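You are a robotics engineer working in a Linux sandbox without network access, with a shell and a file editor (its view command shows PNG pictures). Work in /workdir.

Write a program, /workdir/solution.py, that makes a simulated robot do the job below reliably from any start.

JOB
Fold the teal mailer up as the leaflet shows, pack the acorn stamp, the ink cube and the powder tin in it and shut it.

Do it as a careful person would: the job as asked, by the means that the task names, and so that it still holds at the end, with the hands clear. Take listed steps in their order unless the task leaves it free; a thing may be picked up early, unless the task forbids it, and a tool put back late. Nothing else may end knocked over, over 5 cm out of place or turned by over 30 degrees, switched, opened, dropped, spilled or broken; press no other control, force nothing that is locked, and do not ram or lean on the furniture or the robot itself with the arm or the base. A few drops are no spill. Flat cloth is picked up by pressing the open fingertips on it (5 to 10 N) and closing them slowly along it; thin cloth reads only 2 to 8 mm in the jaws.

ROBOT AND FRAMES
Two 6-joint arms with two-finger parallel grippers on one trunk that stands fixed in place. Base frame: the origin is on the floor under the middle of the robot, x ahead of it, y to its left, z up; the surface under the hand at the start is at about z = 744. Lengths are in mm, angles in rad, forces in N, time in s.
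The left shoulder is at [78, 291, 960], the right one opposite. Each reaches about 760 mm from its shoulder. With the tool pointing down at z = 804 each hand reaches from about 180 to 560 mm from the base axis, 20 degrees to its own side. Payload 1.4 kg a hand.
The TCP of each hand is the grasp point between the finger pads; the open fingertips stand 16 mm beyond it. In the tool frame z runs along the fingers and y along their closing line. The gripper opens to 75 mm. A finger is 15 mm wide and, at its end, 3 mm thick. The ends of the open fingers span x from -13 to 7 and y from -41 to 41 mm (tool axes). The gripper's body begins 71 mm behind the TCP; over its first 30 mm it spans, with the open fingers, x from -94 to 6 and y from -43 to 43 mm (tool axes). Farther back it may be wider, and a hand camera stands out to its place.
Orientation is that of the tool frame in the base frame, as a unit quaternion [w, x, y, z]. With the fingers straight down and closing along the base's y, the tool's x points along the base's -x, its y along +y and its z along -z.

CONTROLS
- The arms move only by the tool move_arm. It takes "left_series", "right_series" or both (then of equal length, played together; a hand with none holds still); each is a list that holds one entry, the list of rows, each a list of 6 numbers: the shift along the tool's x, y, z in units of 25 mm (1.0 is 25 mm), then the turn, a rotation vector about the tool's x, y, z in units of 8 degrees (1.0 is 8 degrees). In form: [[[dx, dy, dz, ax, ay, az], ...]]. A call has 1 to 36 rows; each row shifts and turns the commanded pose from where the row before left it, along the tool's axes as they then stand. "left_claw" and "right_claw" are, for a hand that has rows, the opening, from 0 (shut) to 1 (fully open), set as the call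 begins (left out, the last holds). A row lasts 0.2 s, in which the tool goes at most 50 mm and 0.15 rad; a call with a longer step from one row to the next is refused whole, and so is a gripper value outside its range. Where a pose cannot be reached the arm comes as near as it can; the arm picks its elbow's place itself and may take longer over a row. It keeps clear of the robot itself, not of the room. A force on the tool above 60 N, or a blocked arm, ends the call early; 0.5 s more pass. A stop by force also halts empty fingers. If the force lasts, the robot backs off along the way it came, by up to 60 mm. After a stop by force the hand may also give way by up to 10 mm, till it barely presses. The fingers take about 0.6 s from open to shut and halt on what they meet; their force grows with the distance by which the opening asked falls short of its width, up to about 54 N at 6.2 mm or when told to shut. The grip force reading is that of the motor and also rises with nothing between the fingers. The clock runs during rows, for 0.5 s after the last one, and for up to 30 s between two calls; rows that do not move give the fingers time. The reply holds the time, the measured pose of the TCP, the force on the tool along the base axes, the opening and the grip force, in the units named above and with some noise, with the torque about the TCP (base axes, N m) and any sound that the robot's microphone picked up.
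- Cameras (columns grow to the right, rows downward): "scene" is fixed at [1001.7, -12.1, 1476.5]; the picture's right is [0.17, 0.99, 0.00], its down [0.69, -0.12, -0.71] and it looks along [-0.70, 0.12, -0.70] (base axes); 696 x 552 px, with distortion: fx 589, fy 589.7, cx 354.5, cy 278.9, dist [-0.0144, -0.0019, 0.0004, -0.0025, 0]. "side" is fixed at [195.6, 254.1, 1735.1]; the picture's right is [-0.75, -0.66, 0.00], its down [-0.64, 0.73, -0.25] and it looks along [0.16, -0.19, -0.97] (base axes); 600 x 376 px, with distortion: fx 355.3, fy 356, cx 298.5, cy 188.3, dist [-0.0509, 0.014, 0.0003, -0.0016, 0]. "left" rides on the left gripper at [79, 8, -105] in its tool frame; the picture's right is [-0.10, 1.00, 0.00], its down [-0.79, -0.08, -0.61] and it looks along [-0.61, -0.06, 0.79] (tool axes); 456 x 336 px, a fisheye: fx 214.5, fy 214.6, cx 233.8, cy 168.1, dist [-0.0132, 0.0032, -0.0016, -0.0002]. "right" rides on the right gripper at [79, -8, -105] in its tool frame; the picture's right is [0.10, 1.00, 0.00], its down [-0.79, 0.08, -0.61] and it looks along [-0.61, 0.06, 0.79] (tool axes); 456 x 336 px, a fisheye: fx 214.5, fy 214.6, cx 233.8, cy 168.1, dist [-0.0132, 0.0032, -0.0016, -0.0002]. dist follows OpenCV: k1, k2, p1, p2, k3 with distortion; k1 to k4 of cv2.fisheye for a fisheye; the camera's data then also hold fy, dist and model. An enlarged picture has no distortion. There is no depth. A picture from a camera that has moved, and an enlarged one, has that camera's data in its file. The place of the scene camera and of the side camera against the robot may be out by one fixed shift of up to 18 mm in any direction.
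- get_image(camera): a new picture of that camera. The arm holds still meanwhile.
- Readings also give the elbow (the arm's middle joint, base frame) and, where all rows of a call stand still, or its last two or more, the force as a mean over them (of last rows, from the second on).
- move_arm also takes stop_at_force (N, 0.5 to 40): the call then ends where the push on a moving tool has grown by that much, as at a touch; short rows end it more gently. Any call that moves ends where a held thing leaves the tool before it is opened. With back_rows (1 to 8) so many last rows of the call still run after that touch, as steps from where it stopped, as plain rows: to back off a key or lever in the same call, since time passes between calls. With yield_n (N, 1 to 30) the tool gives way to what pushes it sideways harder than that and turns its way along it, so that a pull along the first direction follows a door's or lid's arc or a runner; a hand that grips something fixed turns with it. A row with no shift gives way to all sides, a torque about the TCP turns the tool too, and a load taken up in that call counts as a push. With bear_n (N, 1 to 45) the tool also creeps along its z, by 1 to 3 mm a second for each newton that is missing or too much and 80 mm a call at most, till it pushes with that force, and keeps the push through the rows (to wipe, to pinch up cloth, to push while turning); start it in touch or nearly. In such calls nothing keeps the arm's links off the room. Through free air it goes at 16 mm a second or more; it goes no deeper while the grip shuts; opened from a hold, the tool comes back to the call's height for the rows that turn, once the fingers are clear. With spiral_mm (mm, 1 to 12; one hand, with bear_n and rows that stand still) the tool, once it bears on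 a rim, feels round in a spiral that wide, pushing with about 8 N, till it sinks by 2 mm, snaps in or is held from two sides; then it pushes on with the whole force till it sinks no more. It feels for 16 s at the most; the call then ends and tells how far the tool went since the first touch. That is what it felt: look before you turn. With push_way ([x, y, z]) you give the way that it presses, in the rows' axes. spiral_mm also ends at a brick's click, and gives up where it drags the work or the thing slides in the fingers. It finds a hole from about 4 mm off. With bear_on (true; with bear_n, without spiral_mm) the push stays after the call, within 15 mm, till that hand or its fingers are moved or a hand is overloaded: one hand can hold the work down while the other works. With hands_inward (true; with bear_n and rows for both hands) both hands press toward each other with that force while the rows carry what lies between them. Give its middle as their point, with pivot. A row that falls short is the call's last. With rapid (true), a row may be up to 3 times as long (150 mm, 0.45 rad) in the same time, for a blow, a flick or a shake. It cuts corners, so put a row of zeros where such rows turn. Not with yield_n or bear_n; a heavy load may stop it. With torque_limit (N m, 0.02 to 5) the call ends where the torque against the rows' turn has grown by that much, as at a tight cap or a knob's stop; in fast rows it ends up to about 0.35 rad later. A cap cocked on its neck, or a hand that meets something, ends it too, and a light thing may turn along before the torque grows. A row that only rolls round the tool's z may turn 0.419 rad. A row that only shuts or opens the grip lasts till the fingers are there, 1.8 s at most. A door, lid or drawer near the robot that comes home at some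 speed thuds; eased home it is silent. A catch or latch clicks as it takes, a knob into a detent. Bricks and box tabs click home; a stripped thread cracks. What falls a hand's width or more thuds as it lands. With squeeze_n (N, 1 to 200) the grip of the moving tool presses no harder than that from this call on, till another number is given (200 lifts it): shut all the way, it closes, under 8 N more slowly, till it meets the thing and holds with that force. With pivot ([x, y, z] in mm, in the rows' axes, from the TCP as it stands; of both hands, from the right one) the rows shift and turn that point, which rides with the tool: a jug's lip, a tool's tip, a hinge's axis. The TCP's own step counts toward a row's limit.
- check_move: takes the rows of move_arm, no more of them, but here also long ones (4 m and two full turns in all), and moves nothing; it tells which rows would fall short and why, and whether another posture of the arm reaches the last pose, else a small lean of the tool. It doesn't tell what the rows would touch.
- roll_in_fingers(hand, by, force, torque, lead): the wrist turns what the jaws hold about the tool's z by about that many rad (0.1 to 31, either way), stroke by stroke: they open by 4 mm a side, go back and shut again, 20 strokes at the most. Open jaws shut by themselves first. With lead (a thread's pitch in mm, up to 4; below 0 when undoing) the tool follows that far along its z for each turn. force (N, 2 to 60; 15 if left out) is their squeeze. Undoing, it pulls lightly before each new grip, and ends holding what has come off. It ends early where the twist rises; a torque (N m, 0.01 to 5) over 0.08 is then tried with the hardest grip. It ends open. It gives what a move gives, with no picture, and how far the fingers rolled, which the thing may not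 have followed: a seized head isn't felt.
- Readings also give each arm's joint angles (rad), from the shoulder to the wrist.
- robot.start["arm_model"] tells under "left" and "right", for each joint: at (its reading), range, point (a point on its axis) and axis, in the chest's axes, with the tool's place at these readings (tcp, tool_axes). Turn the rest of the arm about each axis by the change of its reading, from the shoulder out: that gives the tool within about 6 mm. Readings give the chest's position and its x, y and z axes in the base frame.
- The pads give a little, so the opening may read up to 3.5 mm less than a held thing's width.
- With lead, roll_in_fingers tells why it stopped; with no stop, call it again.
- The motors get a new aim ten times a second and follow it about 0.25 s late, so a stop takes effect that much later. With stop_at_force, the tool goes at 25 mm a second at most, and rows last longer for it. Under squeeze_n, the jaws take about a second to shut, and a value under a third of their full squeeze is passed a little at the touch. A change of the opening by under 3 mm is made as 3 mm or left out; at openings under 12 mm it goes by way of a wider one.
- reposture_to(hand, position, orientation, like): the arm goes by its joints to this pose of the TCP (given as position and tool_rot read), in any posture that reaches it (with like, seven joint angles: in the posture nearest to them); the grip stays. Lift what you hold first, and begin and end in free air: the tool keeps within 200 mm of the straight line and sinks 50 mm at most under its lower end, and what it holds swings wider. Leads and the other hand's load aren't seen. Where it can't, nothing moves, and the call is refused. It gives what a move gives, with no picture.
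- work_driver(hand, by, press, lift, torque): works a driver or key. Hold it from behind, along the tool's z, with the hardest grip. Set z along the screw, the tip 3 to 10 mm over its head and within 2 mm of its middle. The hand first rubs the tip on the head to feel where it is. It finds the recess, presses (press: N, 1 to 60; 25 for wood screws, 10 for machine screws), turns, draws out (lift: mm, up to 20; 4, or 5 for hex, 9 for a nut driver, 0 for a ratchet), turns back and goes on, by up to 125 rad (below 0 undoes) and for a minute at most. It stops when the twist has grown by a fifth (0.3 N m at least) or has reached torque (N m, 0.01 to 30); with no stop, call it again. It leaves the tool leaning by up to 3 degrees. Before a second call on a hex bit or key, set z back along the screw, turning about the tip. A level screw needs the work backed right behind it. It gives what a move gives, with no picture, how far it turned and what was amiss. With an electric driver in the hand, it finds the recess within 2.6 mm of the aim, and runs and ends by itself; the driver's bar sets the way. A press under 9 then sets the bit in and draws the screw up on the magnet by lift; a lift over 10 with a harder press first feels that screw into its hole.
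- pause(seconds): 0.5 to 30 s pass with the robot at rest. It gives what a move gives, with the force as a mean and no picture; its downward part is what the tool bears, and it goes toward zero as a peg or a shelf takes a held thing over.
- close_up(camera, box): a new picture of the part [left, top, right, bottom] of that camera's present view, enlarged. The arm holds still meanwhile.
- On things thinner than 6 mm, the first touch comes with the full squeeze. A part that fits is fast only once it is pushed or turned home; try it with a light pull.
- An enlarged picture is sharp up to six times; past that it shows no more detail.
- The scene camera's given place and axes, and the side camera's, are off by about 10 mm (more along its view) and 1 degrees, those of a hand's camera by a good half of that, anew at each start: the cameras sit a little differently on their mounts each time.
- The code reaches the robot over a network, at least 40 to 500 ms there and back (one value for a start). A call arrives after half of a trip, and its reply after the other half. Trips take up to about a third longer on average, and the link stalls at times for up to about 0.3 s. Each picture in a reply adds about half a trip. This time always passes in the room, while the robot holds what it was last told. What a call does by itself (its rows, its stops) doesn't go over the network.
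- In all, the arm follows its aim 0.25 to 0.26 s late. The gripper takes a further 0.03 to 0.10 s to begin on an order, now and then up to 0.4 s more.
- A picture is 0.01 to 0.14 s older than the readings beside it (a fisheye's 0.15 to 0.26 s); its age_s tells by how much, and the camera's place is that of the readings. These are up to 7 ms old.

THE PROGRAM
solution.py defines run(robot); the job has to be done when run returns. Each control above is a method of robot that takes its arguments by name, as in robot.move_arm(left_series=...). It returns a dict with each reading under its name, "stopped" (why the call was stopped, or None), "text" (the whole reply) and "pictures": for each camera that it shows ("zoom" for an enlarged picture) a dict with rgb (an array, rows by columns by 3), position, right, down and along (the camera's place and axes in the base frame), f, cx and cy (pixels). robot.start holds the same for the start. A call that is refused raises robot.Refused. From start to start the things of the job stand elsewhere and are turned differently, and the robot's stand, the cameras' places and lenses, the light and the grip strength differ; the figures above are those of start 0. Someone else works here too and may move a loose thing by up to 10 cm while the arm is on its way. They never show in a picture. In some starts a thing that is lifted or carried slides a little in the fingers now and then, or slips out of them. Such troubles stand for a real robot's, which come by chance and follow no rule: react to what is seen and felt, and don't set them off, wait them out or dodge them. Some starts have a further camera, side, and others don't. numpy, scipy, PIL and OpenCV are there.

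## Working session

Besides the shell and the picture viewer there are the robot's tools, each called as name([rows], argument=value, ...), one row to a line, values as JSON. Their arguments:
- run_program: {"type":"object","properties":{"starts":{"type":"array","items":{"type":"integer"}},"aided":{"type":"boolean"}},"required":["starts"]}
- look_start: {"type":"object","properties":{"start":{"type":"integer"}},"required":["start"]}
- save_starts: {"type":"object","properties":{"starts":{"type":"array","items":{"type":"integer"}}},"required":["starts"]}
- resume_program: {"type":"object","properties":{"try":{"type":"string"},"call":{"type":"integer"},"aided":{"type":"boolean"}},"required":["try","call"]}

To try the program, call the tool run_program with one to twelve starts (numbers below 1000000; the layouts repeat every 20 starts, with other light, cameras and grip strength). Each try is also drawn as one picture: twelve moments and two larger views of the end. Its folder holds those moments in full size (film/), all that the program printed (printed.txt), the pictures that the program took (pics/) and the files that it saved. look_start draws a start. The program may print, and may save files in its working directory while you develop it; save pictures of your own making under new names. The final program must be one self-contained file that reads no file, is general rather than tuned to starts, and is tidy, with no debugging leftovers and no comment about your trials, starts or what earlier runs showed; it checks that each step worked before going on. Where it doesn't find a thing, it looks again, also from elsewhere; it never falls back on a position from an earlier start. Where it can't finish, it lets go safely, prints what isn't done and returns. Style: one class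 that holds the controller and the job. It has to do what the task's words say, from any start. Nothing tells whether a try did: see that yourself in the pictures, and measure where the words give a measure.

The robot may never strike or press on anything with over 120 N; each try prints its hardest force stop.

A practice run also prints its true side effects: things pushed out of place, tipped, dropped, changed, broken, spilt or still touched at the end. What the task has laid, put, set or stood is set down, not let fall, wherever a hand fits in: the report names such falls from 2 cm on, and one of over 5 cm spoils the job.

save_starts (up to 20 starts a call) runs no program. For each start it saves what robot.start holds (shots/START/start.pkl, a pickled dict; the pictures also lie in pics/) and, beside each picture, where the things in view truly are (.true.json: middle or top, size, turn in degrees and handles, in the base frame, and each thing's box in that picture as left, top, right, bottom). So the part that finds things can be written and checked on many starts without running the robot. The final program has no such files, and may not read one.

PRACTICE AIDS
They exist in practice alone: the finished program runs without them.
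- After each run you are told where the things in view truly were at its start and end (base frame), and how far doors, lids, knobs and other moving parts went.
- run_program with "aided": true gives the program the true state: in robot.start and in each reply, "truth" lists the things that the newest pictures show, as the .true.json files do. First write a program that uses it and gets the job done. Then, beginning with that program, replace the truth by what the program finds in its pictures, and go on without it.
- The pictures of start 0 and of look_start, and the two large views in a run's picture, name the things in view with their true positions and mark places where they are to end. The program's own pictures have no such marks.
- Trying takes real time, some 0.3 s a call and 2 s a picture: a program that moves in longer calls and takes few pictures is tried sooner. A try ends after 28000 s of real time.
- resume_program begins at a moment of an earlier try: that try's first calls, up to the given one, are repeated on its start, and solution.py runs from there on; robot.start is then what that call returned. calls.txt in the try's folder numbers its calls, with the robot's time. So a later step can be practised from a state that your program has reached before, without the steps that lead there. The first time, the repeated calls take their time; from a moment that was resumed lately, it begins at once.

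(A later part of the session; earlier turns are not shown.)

View /workdir/v/m1.png

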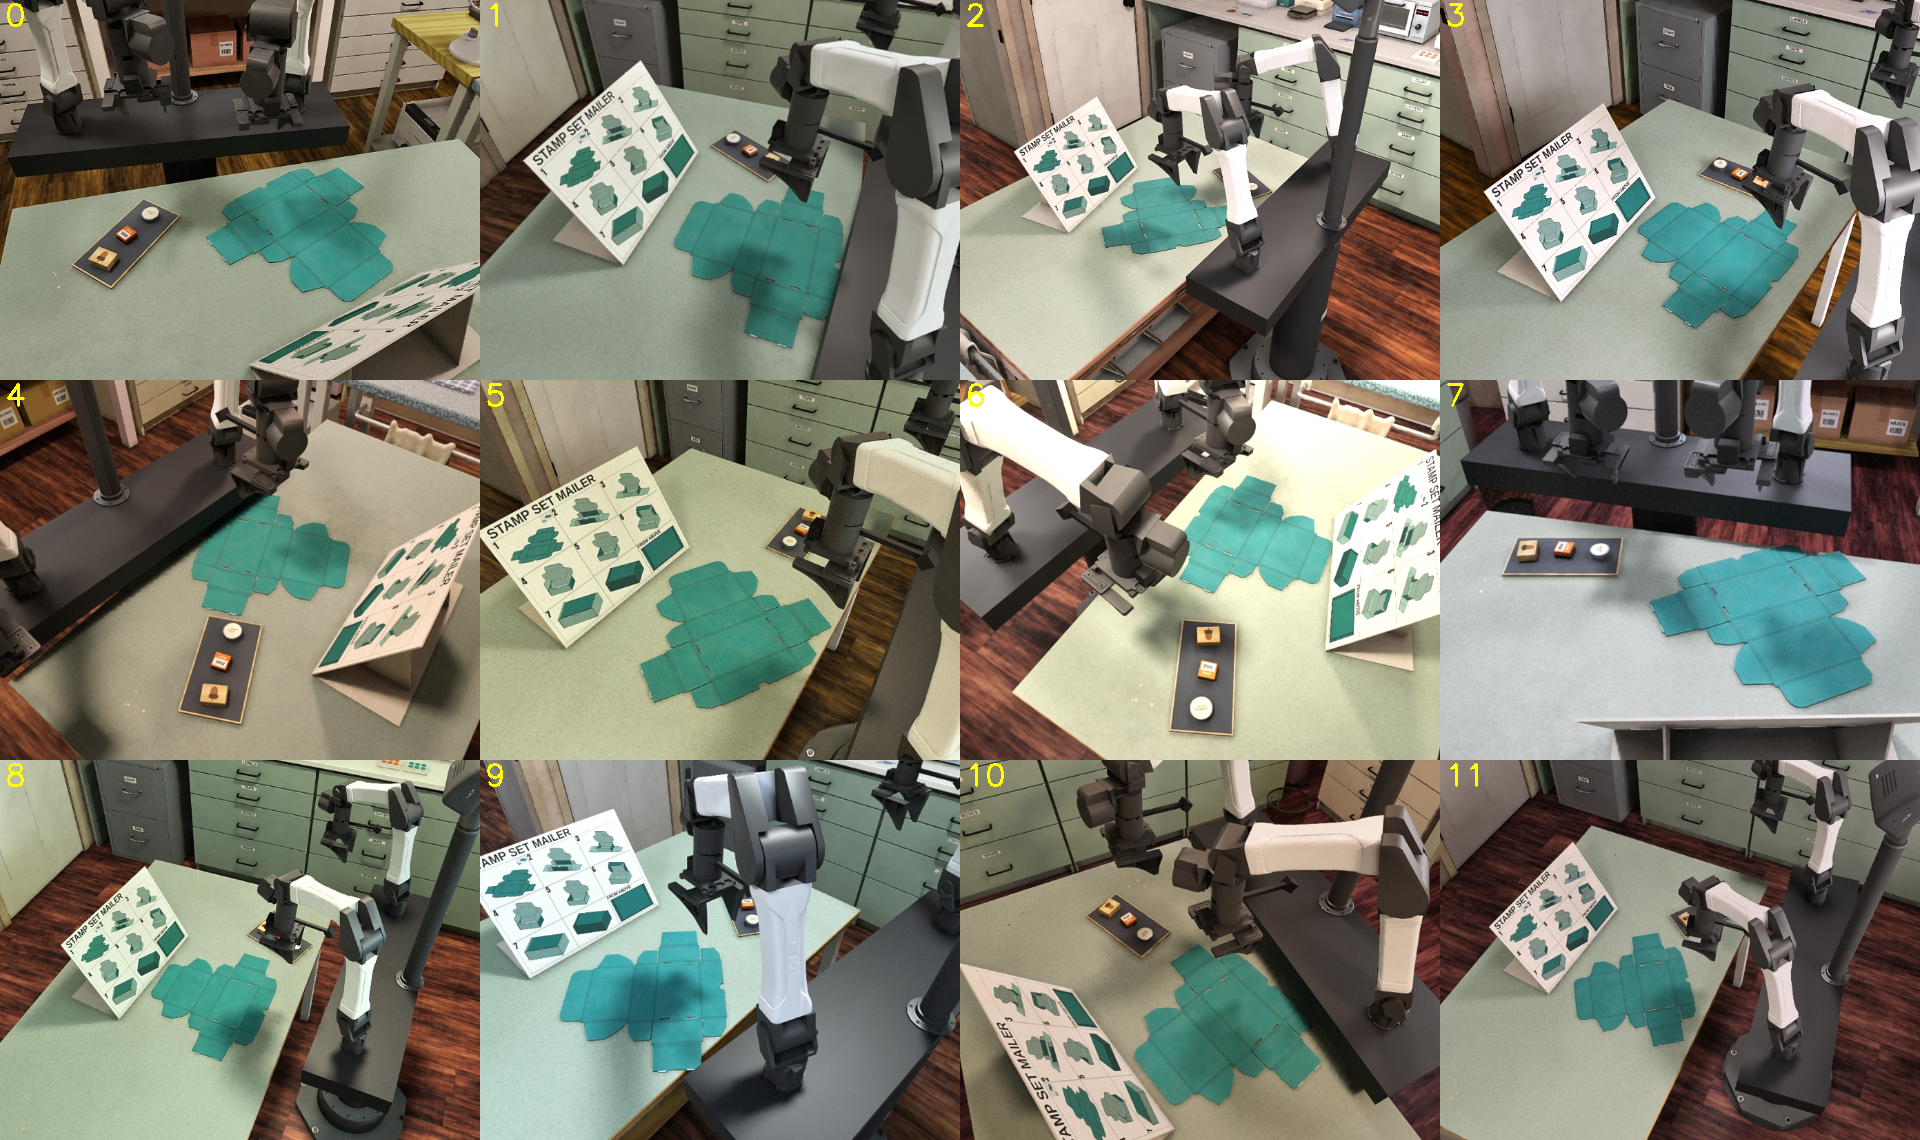

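View /workdir/v/m2.png

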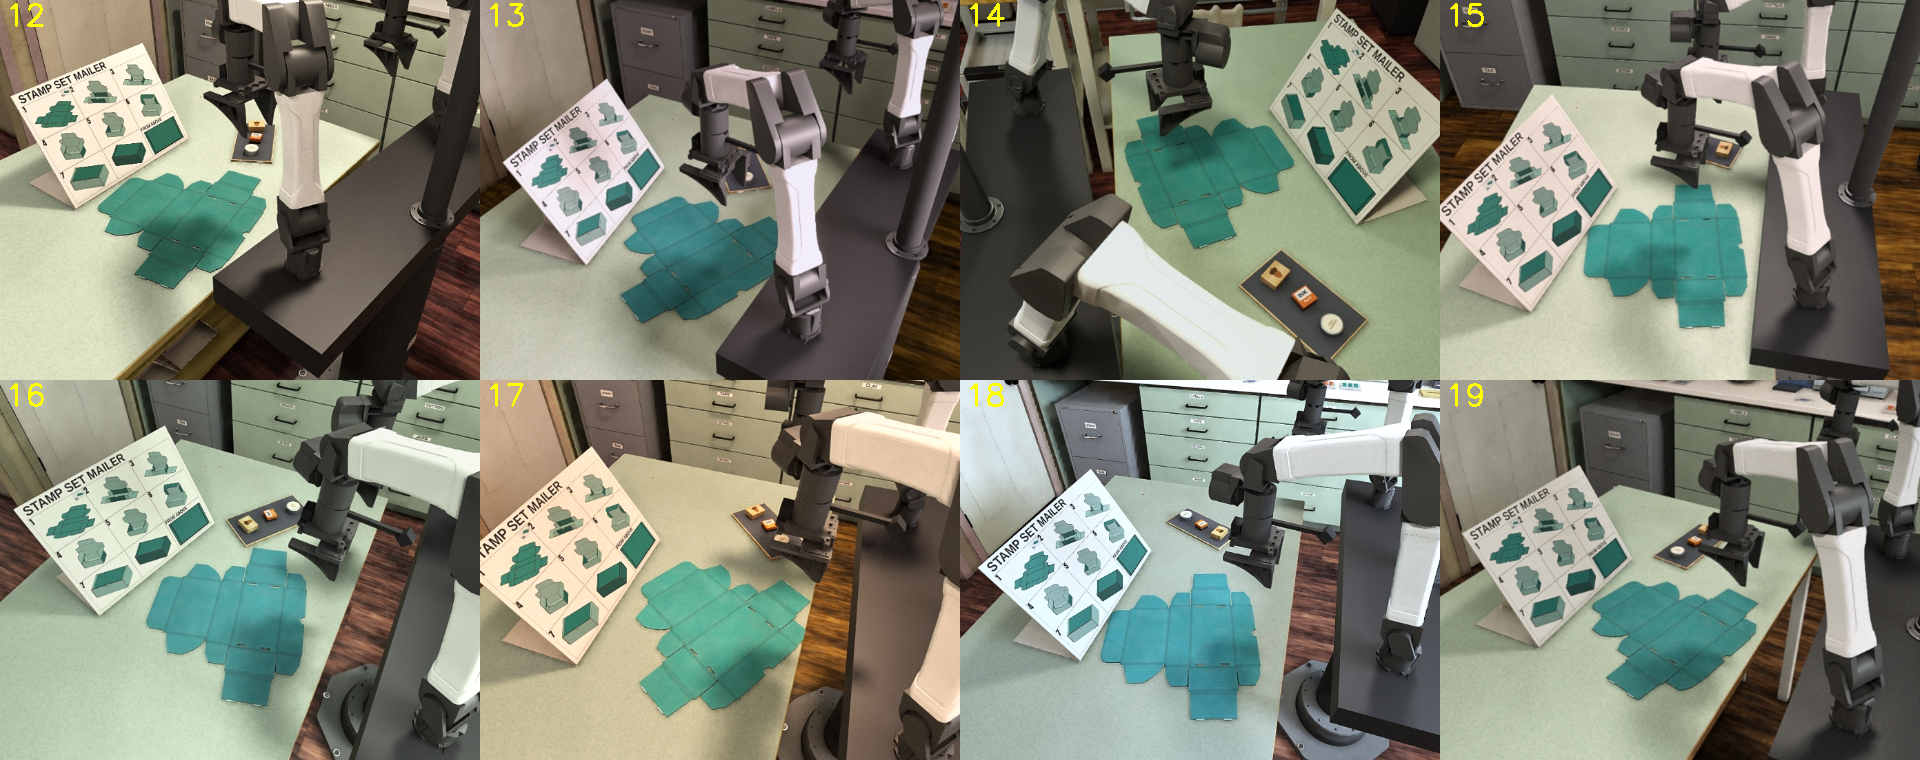

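```bash
cd /workdir && cat > solution.py <<'E'
import numpy as np, cv2, json
def run(robot):
    s=robot.start
    print(s.keys())
    for t in s.get('truth',[]) if isinstance(s.get('truth'),list) else [s.get('truth')]: print(t)
    def cu(cam,box,name):
        r=robot.close_up(camera=cam,box=box)
        p=r['pictures']['zoom']
        print(name,p['rgb'].shape,{k:v for k,v in p.items() if k!='rgb'}, r['clock'])
        cv2.imwrite(name+'.png',p['rgb'][:,:,::-1])
    cu('scene',[0,80,320,360],'leaf_all')
    cu('scene',[10,130,170,260],'leaf_a')
    cu('scene',[100,100,260,230],'leaf_b')
    cu('scene',[50,200,210,330],'leaf_c')
    cu('scene',[150,170,310,300],'leaf_d')
    cu('scene',[220,230,520,490],'blank')
    cu('scene',[220,360,380,490],'blank_a')
    cu('scene',[370,270,520,400],'blank_b')
E
```

```text
(no output)
```

run_program(starts=[5], aided=true)

```text
start 5: the program crashed; ended at 0 s after 1 calls; force stops 0; side effects: none; picture: runs/002_start5/film.png
truly, at the start (base frame, mm): teal mailer middle [443.0, 133.0, 739.0], turned -123.0 degrees; acorn stamp middle [483.0, -368.0, 755.0], turned -175.0 degrees; teal mailer inside top [447.0, 131.0, 740.0], turned -123.0 degrees; ink cube middle [481.0, -295.0, 754.0], turned 171.0 degrees; powder tin middle [490.0, -223.0, 754.0], turned -171.0 degrees; teal mailer right front ear middle [312.0, 80.0, 739.0], turned to -0.0 degrees (shut 90.0, open 0.0); teal mailer right wall top middle [358.0, 1.0, 739.0], turned to 0.0 degrees (shut 90.0, open 0.0); teal mailer right outer wall middle [375.0, 28.0, 739.0], turned to -0.0 degrees (shut 90.0, open 0.0); teal mailer right inner wall middle [341.0, -26.0, 739.0], turned to 0.0 degrees (shut 90.0, open 0.0); teal mailer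 front wall middle [374.0, 178.0, 739.0], turned to 0.0 degrees (shut 90.0, open 0.0); teal mailer right back ear middle [449.0, -9.0, 739.0], turned to 0.0 degrees (shut 90.0, open 0.0); teal mailer back wall middle [513.0, 88.0, 739.0], turned to -0.0 degrees (shut 90.0, open 0.0); teal mailer left front ear middle [438.0, 275.0, 739.0], turned to -0.0 degrees (shut 90.0, open 0.0); teal mailer right lid wing middle [525.0, -45.0, 739.0], turned to 0.0 degrees (shut 90.0, open 0.0); teal mailer left outer wall middle [511.0, 238.0, 739.0], turned to -0.0 degrees (shut 90.0, open 0.0); teal mailer lid middle [581.0, 44.0, 739.0], turned to -0.0 degrees (shut 90.0, open 0.0)
truly, at the end (base frame, mm): teal mailer middle [443.0, 133.0, 739.0], turned -123.0 degrees; acorn stamp middle [483.0, -368.0, 755.0], turned -175.0 degrees; teal mailer inside top [447.0, 131.0, 740.0], turned -123.0 degrees; ink cube middle [481.0, -295.0, 754.0], turned 171.0 degrees; powder tin middle [490.0, -223.0, 754.0], turned -171.0 degrees; teal mailer right front ear middle [312.0, 80.0, 739.0], turned to -0.0 degrees (shut 90.0, open 0.0); teal mailer right wall top middle [358.0, 1.0, 739.0], turned to 0.0 degrees (shut 90.0, open 0.0); teal mailer right outer wall middle [375.0, 28.0, 739.0], turned to -0.0 degrees (shut 90.0, open 0.0); teal mailer right inner wall middle [341.0, -26.0, 739.0], turned to 0.0 degrees (shut 90.0, open 0.0); teal mailer front wall middle [374.0, 178.0, 739.0], turned to 0.0 degrees (shut 90.0, open 0.0); teal mailer right back ear middle [449.0, -9.0, 739.0], turned to 0.0 degrees (shut 90.0, open 0.0); teal mailer back wall middle [513.0, 88.0, 739.0], turned to -0.0 degrees (shut 90.0, open 0.0); teal mailer left front ear middle [438.0, 275.0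, 739.0], turned to -0.0 degrees (shut 90.0, open 0.0); teal mailer right lid wing middle [525.0, -45.0, 739.0], turned to 0.0 degrees (shut 90.0, open 0.0); teal mailer left outer wall middle [511.0, 238.0, 739.0], turned to -0.0 degrees (shut 90.0, open 0.0); teal mailer lid middle [581.0, 44.0, 739.0], turned to -0.0 degrees (shut 90.0, open 0.0)
truly, parts that move: teal mailer right front ear turns from 90 (shut) to 0 (open) degrees: -0 at the start, -0 to -0 on the way, -0 at the end; teal mailer right wall top turns from 90 (shut) to 0 (open) degrees: 0 at the start, 0 to 0 on the way, 0 at the end; teal mailer right outer wall turns from 90 (shut) to 0 (open) degrees: -0 at the start, -0 to -0 on the way, -0 at the end; teal mailer right inner wall turns from 90 (shut) to 0 (open) degrees: 0 at the start, 0 to 0 on the way, 0 at the end; teal mailer front wall turns from 90 (shut) to 0 (open) degrees: 0 at the start, 0 to 0 on the way, 0 at the end; teal mailer right back ear turns from 90 (shut) to 0 (open) degrees: 0 at the start, 0 to 0 on the way, 0 at the end; teal mailer back wall turns from 90 (shut) to 0 (open) degrees: -0 at the start, -0 to -0 on the way, -0 at the end; teal mailer left front ear turns from 90 (shut) to 0 (open) degrees: -0 at the start, -0 to -0 on the way, -0 at the end
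: [-0.84, 0.54, 0.0], 'pivot': [360.0, 4.0, 739.0], 'now': 0.0, 'shut_open': [90.0, 0.0]}
{'name': 'teal mailer right outer wall', 'centre': [375.0, 28.0, 739.0], 'moves': 'turns', 'axis': [-0.84, 0.54, 0.0], 'pivot': [391.0, 53.0, 739.0], 'now': -0.0, 'shut_open': [90.0, 0.0]}
{'name': 'teal mailer right inner wall', 'centre': [341.0, -26.0, 739.0], 'handles': [[329.0, -43.0, 739.0]], 'moves': 'turns', 'axis': [-0.84, 0.54, 0.0], 'pivot': [356.0, -2.0, 739.0], 'now': 0.0, 'shut_open': [90.0, 0.0]}
{'name': 'teal mailer front wall', 'centre': [374.0, 178.0, 739.0], 'moves': 'turns', 'axis': [0.54, 0.84, 0.0], 'pivot': [398.0, 163.0, 739.0], 'now': 0.0, 'shut_open': [90.0, 0.0]}
{'name': 'teal mailer right back ear', 'centre': [449.0, -9.0, 739.0], 'handles': [[436.0, -22.0, 739.0]], 'moves': 'turns', 'axis': [-0.84, 0.54, 0.0], 'pivot': [463.0, 10.0, 739.0], 'now': 0.0, 'shut_open': [90.0, 0.0]}
{'name': 'teal mailer back wall', 'centre': [513.0, 88.0, 739.0], 'moves': 'turns', 'axis': [-0.54, -0.84, 0.0], 'pivot': [489.0, 104.0, 739.0], 'now': -0.0, 'shut_open': [90.0, 0.0]}
{'name': 'teal mailer left front ear', 'centre': [438.0, 275.0, 739.0], 'handles': [[451.0, 288.0, 739.0]], 'moves': 'turns', 'axis': [0.84, -0.54, 0.0], 'pivot': [423.0, 256.0, 739.0], 'now': -0.0, 'shut_open': [90.0, 0.0]}
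{'name': 'teal mailer right lid wing', 'centre': [525.0, -45.0, 739.0], 'handles': [[523.0, -68.0, 739.0]], 'moves': 'turns', 'axis': [-0.84, 0.54, 0.0], 'pivot': [534.0, -26.0, 739.0], 'now': 0.0, 'shut_open': [90.0, 0.0]}
{'name': 'teal mailer left outer wall', 'centre': [511.0, 238.0, 739.0], 'moves': 'turns', 'axis': [0.84, -0.54, 0.0], 'pivot': [495.0, 214.0, 739.0], 'now': -0.0, 'shut_open': [90.0, 0.0]}
{'name': 'teal mailer lid', 'centre': [581.0, 44.0, 739.0], 'moves': 'turns', 'axis': [-0.54, -0.84, 0.0], 'pivot': [537.0, 72.0, 739.0], 'now': -0.0, 'shut_open': [90.0, 0.0]}
Traceback (most recent call last):
  File "solution.py", line 11, in run
    cu('scene',[0,80,320,360],'leaf_all')
    ~~^^^^^^^^^^^^^^^^^^^^^^^^^^^^^^^^^^^
  File "solution.py", line 9, in cu
    print(name,p['rgb'].shape,{k:v for k,v in p.items() if k!='rgb'}, r['clock'])
                                                                      ~^^^^^^^^^
KeyError: 'clock'
```

```bash
cd /workdir && sed -i "s/, r\['clock'\])/, list(r.keys()))/; /for t in s.get/d" solution.py && ls runs/002_start5 runs/002_start5/*
```

```text
runs/002_start5/calls.txt
runs/002_start5/film.png
runs/002_start5/printed.txt
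runs/002_start5/solution.py

runs/002_start5:
calls.txt
film
film.png
pics
printed.txt
solution.py

runs/002_start5/film:
00_0s.png
01_0s.png
02_0s.png
03_0s.png
04_0s.png
05_0s.png
06_0s.png
07_0s.png
08_0s.png
09_0s.png
10_0s.png
11_0s.png

runs/002_start5/pics:
000_left.json
000_left.png
000_right.json
000_right.png
000_scene.json
000_scene.png
000_side.json
000_side.png
001_zoom.json
001_zoom.png
```

run_program(starts=[5], aided=true)

```text
start 5: the program ran to its end; ended at 3 s after 8 calls; force stops 0; side effects: none; picture: runs/003_start5/film.png
truly, at the start (base frame, mm): teal mailer middle [443.0, 133.0, 739.0], turned -123.0 degrees; acorn stamp middle [483.0, -368.0, 755.0], turned -175.0 degrees; teal mailer inside top [447.0, 131.0, 740.0], turned -123.0 degrees; ink cube middle [481.0, -295.0, 754.0], turned 171.0 degrees; powder tin middle [490.0, -223.0, 754.0], turned -171.0 degrees; teal mailer right front ear middle [312.0, 80.0, 739.0], turned to -0.0 degrees (shut 90.0, open 0.0); teal mailer right wall top middle [358.0, 1.0, 739.0], turned to 0.0 degrees (shut 90.0, open 0.0); teal mailer right outer wall middle [375.0, 28.0, 739.0], turned to -0.0 degrees (shut 90.0, open 0.0); teal mailer right inner wall middle [341.0, -26.0, 739.0], turned to 0.0 degrees (shut 90.0, open 0.0); teal mailer front wall middle [374.0, 178.0, 739.0], turned to 0.0 degrees (shut 90.0, open 0.0); teal mailer right back ear middle [449.0, -9.0, 739.0], turned to 0.0 degrees (shut 90.0, open 0.0); teal mailer back wall middle [513.0, 88.0, 739.0], turned to -0.0 degrees (shut 90.0, open 0.0); teal mailer left front ear middle [438.0, 275.0, 739.0], turned to -0.0 degrees (shut 90.0, open 0.0); teal mailer right lid wing middle [525.0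, -45.0, 739.0], turned to 0.0 degrees (shut 90.0, open 0.0); teal mailer left outer wall middle [511.0, 238.0, 739.0], turned to -0.0 degrees (shut 90.0, open 0.0); teal mailer lid middle [581.0, 44.0, 739.0], turned to -0.0 degrees (shut 90.0, open 0.0)
truly, at the end (base frame, mm): teal mailer middle [443.0, 133.0, 739.0], turned -123.0 degrees; acorn stamp middle [483.0, -368.0, 755.0], turned -175.0 degrees; teal mailer inside top [447.0, 131.0, 740.0], turned -123.0 degrees; ink cube middle [481.0, -295.0, 754.0], turned 171.0 degrees; powder tin middle [490.0, -223.0, 754.0], turned -171.0 degrees; teal mailer right front ear middle [312.0, 80.0, 739.0], turned to -0.0 degrees (shut 90.0, open 0.0); teal mailer right wall top middle [358.0, 1.0, 739.0], turned to 0.0 degrees (shut 90.0, open 0.0); teal mailer right outer wall middle [375.0, 28.0, 739.0], turned to -0.0 degrees (shut 90.0, open 0.0); teal mailer right inner wall middle [341.0, -26.0, 739.0], turned to 0.0 degrees (shut 90.0, open 0.0); teal mailer front wall middle [374.0, 178.0, 739.0], turned to 0.0 degrees (shut 90.0, open 0.0); teal mailer right back ear middle [449.0, -9.0, 739.0], turned to 0.0 degrees (shut 90.0, open 0.0); teal mailer back wall middle [513.0, 88.0, 739.0], turned to -0.0 degrees (shut 90.0, open 0.0); teal mailer left front ear middle [438.0, 275.0, 739.0], turned to -0.0 degrees (shut 90.0, open 0.0); teal mailer right lid wing middle [525.0, -45.0, 739.0], turned to 0.0 degrees (shut 90.0, open 0.0); teal mailer left outer wall middle [511.0, 238.0, 739.0], turned to -0.0 degrees (shut 90.0, open 0.0); teal mailer lid middle [581.0, 44.0, 739.0], turned to -0.0 degrees (shut 90.0, open 0.0)
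truly, parts that move: teal mailer right front ear turns from 90 (shut) to 0 (open) degrees: -0 at the start, -0 to -0 on the way, -0 at the end; teal mailer right wall top turns from 90 (shut) to 0 (open) degrees: 0 at the start, 0 to 0 on the way, 0 at the end; teal mailer right outer wall turns from 90 (shut) to 0 (open) degrees: -0 at the start, -0 to -0 on the way, -0 at the end; teal mailer right inner wall turns from 90 (shut) to 0 (open) degrees: 0 at the start, 0 to 0 on the way, 0 at the end; teal mailer front wall turns from 90 (shut) to 0 (open) degrees: 0 at the start, 0 to 0 on the way, 0 at the end; teal mailer right back ear turns from 90 (shut) to 0 (open) degrees: 0 at the start, 0 to 0 on the way, 0 at the end; teal mailer back wall turns from 90 (shut) to 0 (open) degrees: -0 at the start, -0 to -0 on the way, -0 at the end; teal mailer left front ear turns from 90 (shut) to 0 (open) degrees: -0 at the start, -0 to -0 on the way, -0 at the end
xt', '1.95 times; it has an f, cx and cy of its own', 'truth', 'pictures']
leaf_a (549, 696, 3) {'position': array([ 210.8,  574.9, 1489.6]), 'right': array([-0.8481, -0.5298,  0.    ]), 'down': array([-0.3811,  0.6101, -0.6947]), 'along': array([ 0.3681, -0.5891, -0.7193]), 'f': 2338.0, 'cx': 1462.6, 'cy': 628.8, 'age_s': 0.019} ['stopped', 'text', '4.21 times; it has an f, cx and cy of its own', 'truth', 'pictures']
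leaf_b (549, 696, 3) {'position': array([ 210.8,  574.9, 1489.6]), 'right': array([-0.8481, -0.5298,  0.    ]), 'down': array([-0.3811,  0.6101, -0.6947]), 'along': array([ 0.3681, -0.5891, -0.7193]), 'f': 2339.5, 'cx': 1083.3, 'cy': 754.7, 'age_s': 0.033} ['stopped', 'text', '4.21 times; it has an f, cx and cy of its own', 'truth', 'pictures']
leaf_c (549, 696, 3) {'position': array([ 210.8,  574.9, 1489.6]), 'right': array([-0.8481, -0.5298,  0.    ]), 'down': array([-0.3811,  0.6101, -0.6947]), 'along': array([ 0.3681, -0.5891, -0.7193]), 'f': 2343.9, 'cx': 1295.5, 'cy': 333.5, 'age_s': 0.047} ['stopped', 'text', '4.22 times; it has an f, cx and cy of its own', 'truth', 'pictures']
leaf_d (549, 696, 3) {'position': array([ 210.8,  574.9, 1489.6]), 'right': array([-0.8481, -0.5298,  0.    ]), 'down': array([-0.3811,  0.6101, -0.6947]), 'along': array([ 0.3681, -0.5891, -0.7193]), 'f': 2346.9, 'cx': 873.7, 'cy': 460.0, 'age_s': 0.045} ['stopped', 'text', '4.23 times; it has an f, cx and cy of its own', 'truth', 'pictures']
blank (549, 696, 3) {'position': array([ 210.8,  574.9, 1489.6]), 'right': array([-0.8481, -0.5298,  0.    ]), 'down': array([-0.3811,  0.6101, -0.6947]), 'along': array([ 0.3681, -0.5891, -0.7193]), 'f': 1169.4, 'cx': 314.0, 'cy': 103.1, 'age_s': 0.019} ['stopped', 'text', '2.11 times; it has an f, cx and cy of its own', 'truth', 'pictures']
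blank_a (549, 696, 3) {'position': array([ 210.8,  574.9, 1489.6]), 'right': array([-0.8481, -0.5298,  0.    ]), 'down': array([-0.3811,  0.6101, -0.6947]), 'along': array([ 0.3681, -0.5891, -0.7193]), 'f': 2340.9, 'cx': 576.8, 'cy': -341.3, 'age_s': 0.019} ['stopped', 'text', '4.21 times; it has an f, cx and cy of its own', 'truth', 'pictures']
blank_b (549, 696, 3) {'position': array([ 210.8,  574.9, 1489.6]), 'right': array([-0.8481, -0.5298,  0.    ]), 'down': array([-0.3811,  0.6101, -0.6947]), 'along': array([ 0.3681, -0.5891, -0.7193]), 'f': 2342.5, 'cx': -35.4, 'cy': 37.4, 'age_s': 0.02} ['stopped', 'text', '4.22 times; it has an f, cx and cy of its own', 'truth', 'pictures']
```

```bash
cd /workdir && ls . runs/003_start5; python3 - <<'E'
import cv2,numpy as np
d='runs/003_start5/'
r=lambda n:cv2.imread(d+n+'.png')
cv2.imwrite('v/leaf.png',np.vstack([np.hstack([r('leaf_a'),r('leaf_b')]),np.hstack([r('leaf_c'),r('leaf_d')])]))
cv2.imwrite('v/blank.png',np.vstack([np.hstack([r('blank'),r('leaf_all')]),np.hstack([r('blank_a'),r('blank_b')])]))
E
```

```text
.:
pics
runs
shots
solution.py
start0
v

runs/003_start5:
blank.png
blank_a.png
blank_b.png
calls.txt
film
film.png
leaf_a.png
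leaf_all.png
leaf_b.png
leaf_c.png
leaf_d.png
pics
printed.txt
solution.py
```

View /workdir/v/leaf.png

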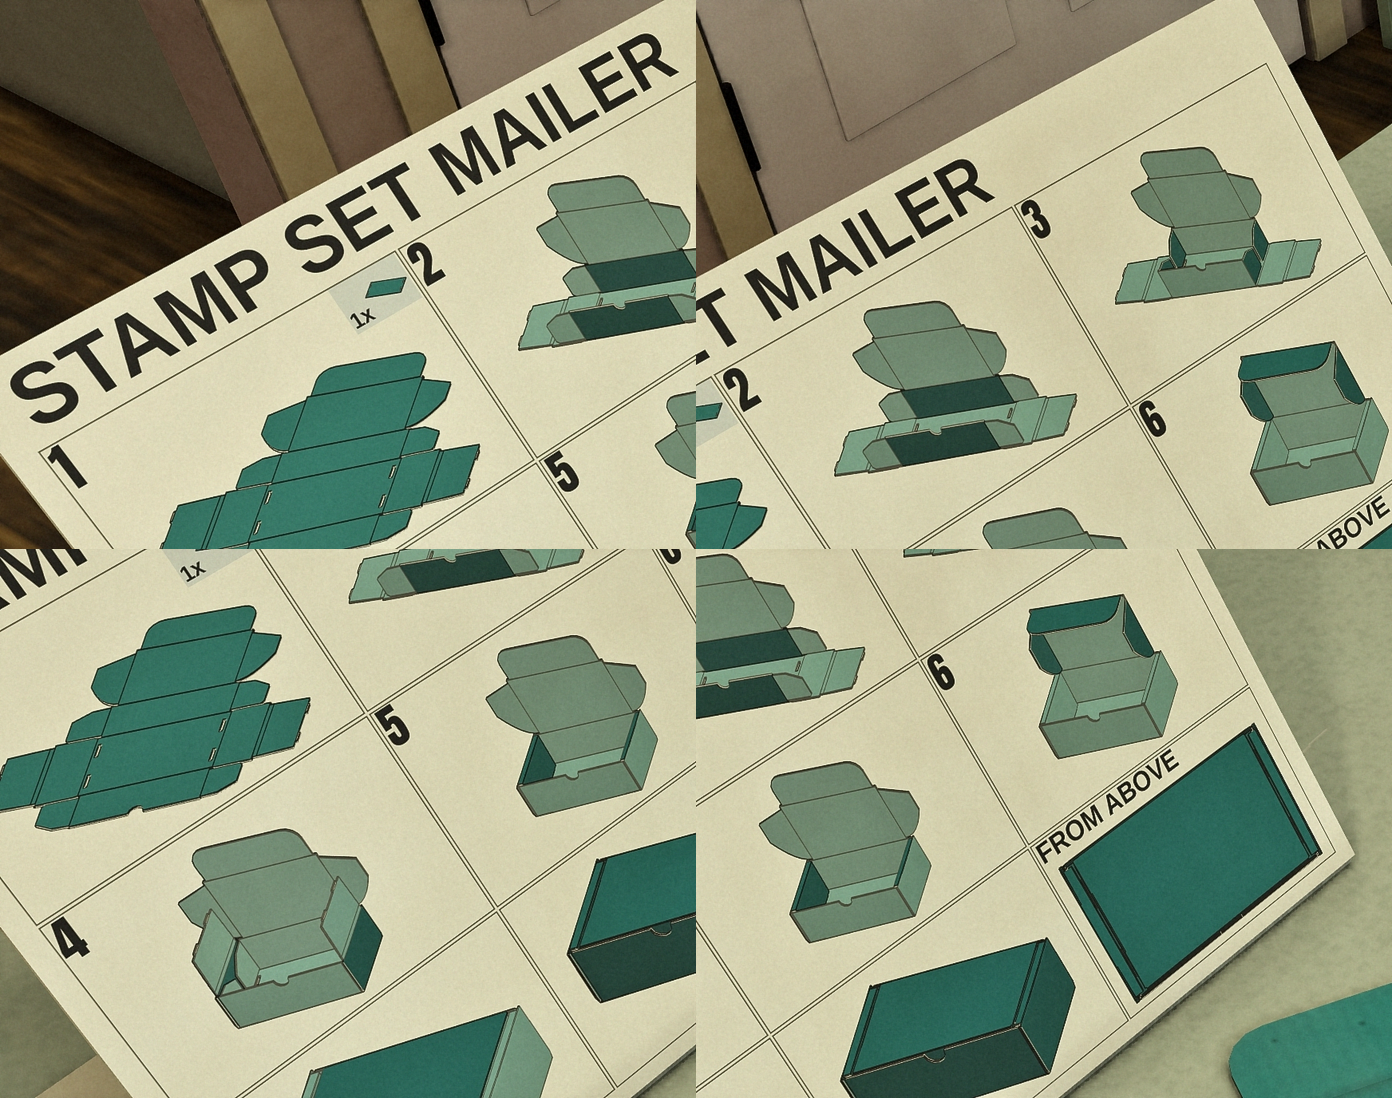

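View /workdir/v/blank.png

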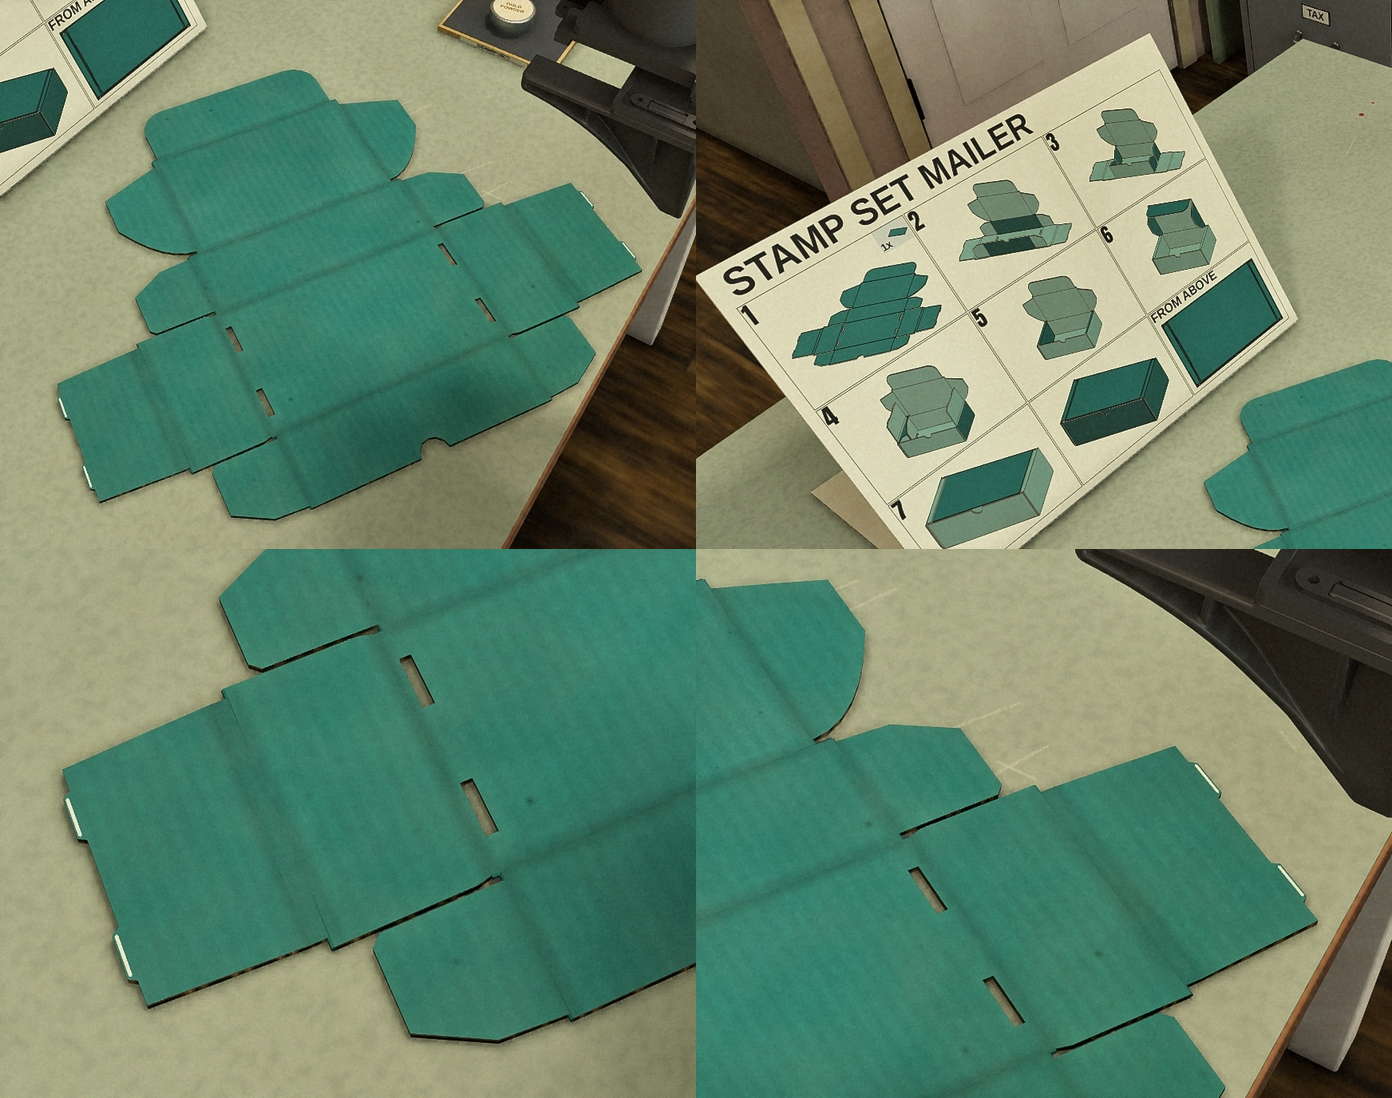

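```bash
cd /workdir && python3 - <<'E'
import json,glob,numpy as np,collections
acc=collections.defaultdict(lambda:collections.defaultdict(list))
for s in range(20):
    al={}
    for f in glob.glob(f'shots/{s}/pics/*.true.json'):
        for x in json.load(open(f))['things']: al[x['name']]=x
    m=al['teal mailer'];c=np.array(m['centre']);a=np.radians(m['yaw'])
    R=np.array([[np.cos(a),-np.sin(a),0],[np.sin(a),np.cos(a),0],[0,0,1]])
    for k,x in al.items():
        if not k.startswith('teal'): continue
        for key in('centre','pivot','top'):
            if key in x: acc[k][key].append(R.T@(np.array(x[key])-c))
        if 'handles' in x: acc[k]['h'].append(R.T@(np.array(x['handles'][0])-c))
        if 'axis' in x: acc[k]['axis'].append(R.T@np.array(x['axis']))
        if 'shut_open' in x: acc[k]['so'].append(x['shut_open'])
for k,v in sorted(acc.items()):
    print(k,len(v['centre']),{a:(np.mean(b,0).round(1).tolist(),float(np.std(b,0).max().round(1))) for a,b in v.items() if len(b)})
E
cat runs/003_start5/calls.txt | head; python3 -c "
import cv2;print(cv2.imread('/workdir/runs/003_start5/film.png').shape,cv2.imread('/workdir/runs/003_start5/film/00_0s.png').shape)"
```

```text
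teal mailer 20 {'centre': ([0.0, 0.0, 0.0], 0.0)}
teal mailer back wall 20 {'centre': ([0.2, 83.2, 0.0], 0.7), 'pivot': ([0.1, 54.1, 0.0], 0.6), 'axis': ([1.0, -0.0, 0.0], 0.0), 'so': ([90.0, 0.0], 0.0)}
teal mailer front wall 20 {'centre': ([-0.1, -82.7, 0.0], 0.6), 'pivot': ([-0.1, -54.1, 0.0], 0.5), 'axis': ([-1.0, 0.0, 0.0], 0.0), 'so': ([90.0, 0.0], 0.0)}
teal mailer inside 0 {'top': ([0.2, 4.1, 1.3], 0.5)}
teal mailer left back ear 9 {'centre': ([-115.8, 82.0, 0.0], 0.8), 'pivot': ([-92.2, 84.0, 0.0], 0.8), 'h': ([-134.1, 78.1, 0.0], 1.0), 'axis': ([0.0, 1.0, 0.0], 0.0), 'so': ([90.0, 0.0], 0.0)}
teal mailer left front ear 18 {'centre': ([-116.3, -81.4, 0.0], 0.7), 'pivot': ([-92.6, -83.6, 0.0], 0.7), 'h': ([-134.6, -77.5, 0.0], 0.8), 'axis': ([0.0, 1.0, 0.0], 0.0), 'so': ([90.0, 0.0], 0.0)}
teal mailer left inner wall 5 {'centre': ([-189.2, 0.1, 0.0], 1.3), 'pivot': ([-160.5, -0.0, 0.0], 1.1), 'h': ([-209.8, 0.2, 0.0], 1.5), 'axis': ([0.0, 1.0, 0.0], 0.0), 'so': ([90.0, 0.0], 0.0)}
teal mailer left outer wall 20 {'centre': ([-124.9, 0.3, 0.0], 0.8), 'pivot': ([-95.7, 0.2, 0.0], 0.7), 'axis': ([0.0, 1.0, 0.0], 0.0), 'so': ([90.0, 0.0], 0.0)}
teal mailer left wall top 11 {'centre': ([-157.3, 0.2, 0.0], 1.0), 'pivot': ([-153.7, 0.3, 0.0], 0.8), 'axis': ([0.0, 1.0, 0.0], 0.0), 'so': ([90.0, 0.0], 0.0)}
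teal mailer lid 6 {'centre': ([0.1, 164.4, 0.0], 0.7), 'pivot': ([0.0, 112.1, 0.0], 0.5), 'axis': ([1.0, 0.0, 0.0], 0.0), 'so': ([90.0, 0.0], 0.0)}
teal mailer right back ear 18 {'centre': ([116.4, 81.4, 0.0], 0.6), 'pivot': ([92.6, 83.5, 0.0], 0.7), 'h': ([134.6, 77.5, 0.0], 0.7), 'axis': ([-0.0, -1.0, 0.0], 0.0), 'so': ([90.0, 0.0], 0.0)}
teal mailer right front ear 20 {'centre': ([116.1, -81.8, 0.0], 0.7), 'pivot': ([92.2, -83.8, 0.0], 0.6), 'h': ([134.3, -78.1, 0.0], 0.7), 'axis': ([-0.0, -1.0, 0.0], 0.0), 'so': ([90.0, 0.0], 0.0)}
teal mailer right inner wall 19 {'centre': ([189.1, -0.4, 0.0], 0.9), 'pivot': ([160.7, -0.3, 0.0], 0.8), 'h': ([209.9, -0.6, 0.0], 1.0), 'axis': ([-0.0, -1.0, 0.0], 0.0), 'so': ([90.0, 0.0], 0.0)}
teal mailer right lid wing 6 {'centre': ([105.7, 165.1, 0.0], 0.8), 'pivot': ([84.4, 162.8, 0.0], 0.7), 'h': ([125.4, 175.9, 0.0], 0.5), 'axis': ([0.0, -1.0, 0.0], 0.0), 'so': ([90.0, 0.0], 0.0)}
teal mailer right outer wall 20 {'centre': ([125.0, -0.3, 0.0], 0.7), 'pivot': ([95.9, -0.2, 0.0], 0.6), 'axis': ([-0.0, -1.0, 0.0], 0.0), 'so': ([90.0, 0.0], 0.0)}
teal mailer right wall top 20 {'centre': ([157.4, -0.4, 0.0], 0.8), 'pivot': ([153.9, -0.3, 0.0], 0.8), 'axis': ([-0.0, -1.0, 0.0], 0.0), 'so': ([90.0, 0.0], 0.0)}
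1 0.1 s close_up
2 0.6 s close_up
3 0.9 s close_up
4 1.4 s close_up
5 1.8 s close_up
6 2.3 s close_up
7 2.7 s close_up
8 3.1 s close_up
(1000, 1280, 3) (400, 640, 3)
```

View /workdir/runs/003_start5/film.png

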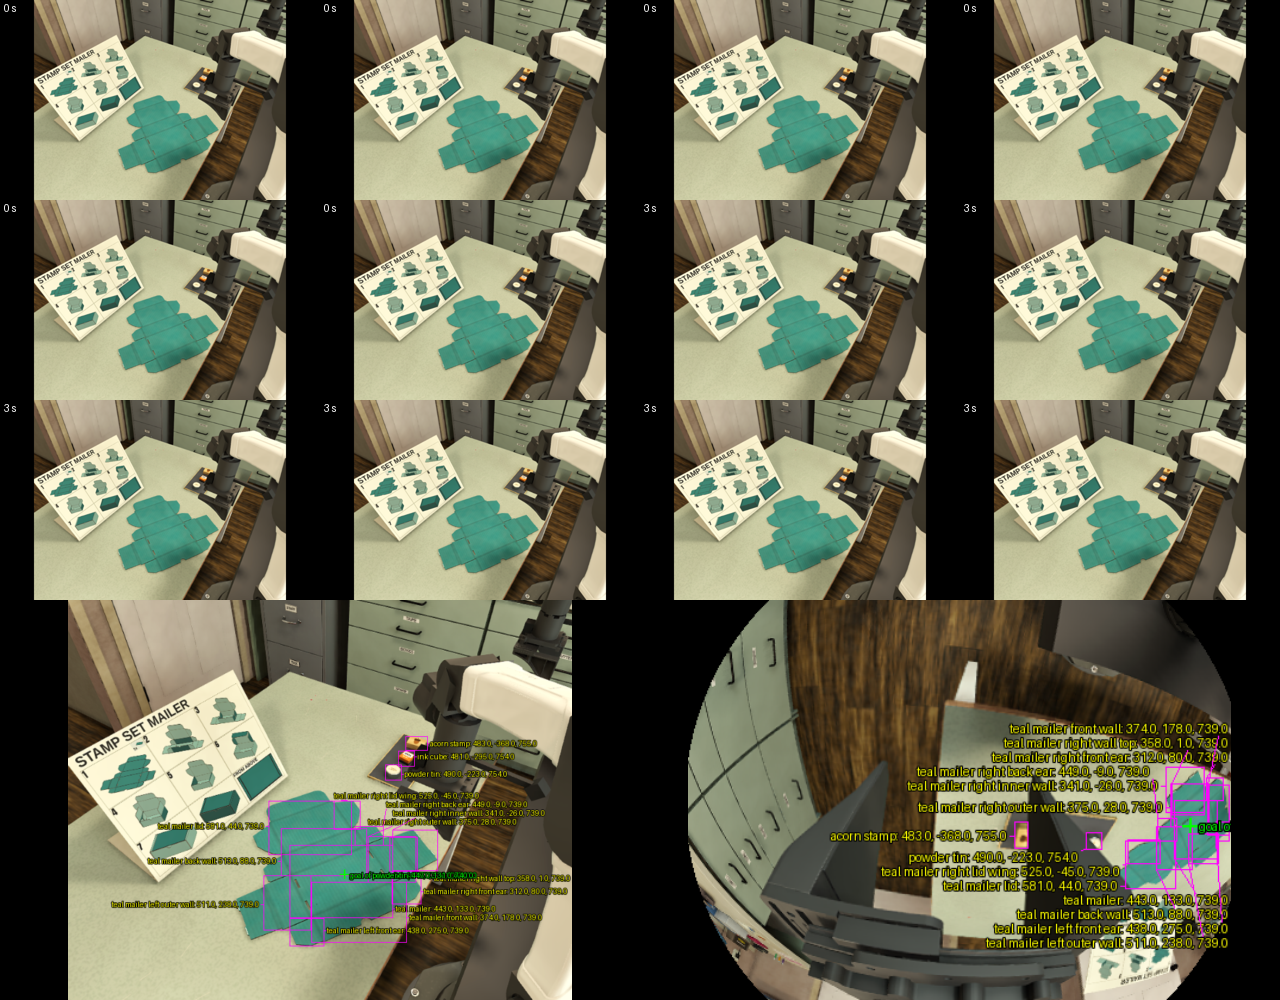

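```bash
cd /workdir && mkdir -p dev && cat > dev/rect.py <<'E'
import cv2,numpy as np,json
d='runs/003_start5/'
im=cv2.imread(d+'blank.png')
c=json.load(open(d+'pics/006_zoom.json'))
print(c)
C=np.array([443,133,740.3]);a=np.radians(-123)
R=np.array([[np.cos(a),-np.sin(a),0],[np.sin(a),np.cos(a),0],[0,0,1]])
S=2.5
xs=np.arange(-250,250,1/S);ys=np.arange(300,-140,-1/S)
X,Y=np.meshgrid(xs,ys)
P=np.stack([X,Y,0*X],-1)@R.T+C-np.array(c['position'])
z=P@np.array(c['along']);u=c['f']*(P@np.array(c['right']))/z+c['cx'];v=c['f']*(P@np.array(c['down']))/z+c['cy']
o=cv2.remap(im,u.astype('f4'),v.astype('f4'),cv2.INTER_CUBIC)
cv2.imwrite('v/rect_raw.png',o)
o=cv2.convertScaleAbs(o,alpha=1.5)
for x in range(-250,251,50):
    cv2.line(o,(int((x+250)*S),0),(int((x+250)*S),12),(0,0,255),1);cv2.putText(o,str(x),(int((x+250)*S),25),0,.4,(0,0,255))
for y in range(-100,301,50):
    cv2.line(o,(0,int((300-y)*S)),(12,int((300-y)*S)),(0,0,255),1);cv2.putText(o,str(y),(14,int((300-y)*S)),0,.4,(0,0,255))
cv2.imwrite('v/rect.png',o)
E
python3 dev/rect.py
```

```text
{'position': [210.8, 574.9, 1489.6], 'right': [-0.8481, -0.5298, 0.0], 'down': [-0.3811, 0.6101, -0.6947], 'along': [0.3681, -0.5891, -0.7193], 'f': 1169.4, 'cx': 314.0, 'cy': 103.1, 'age_s': 0.019}
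```

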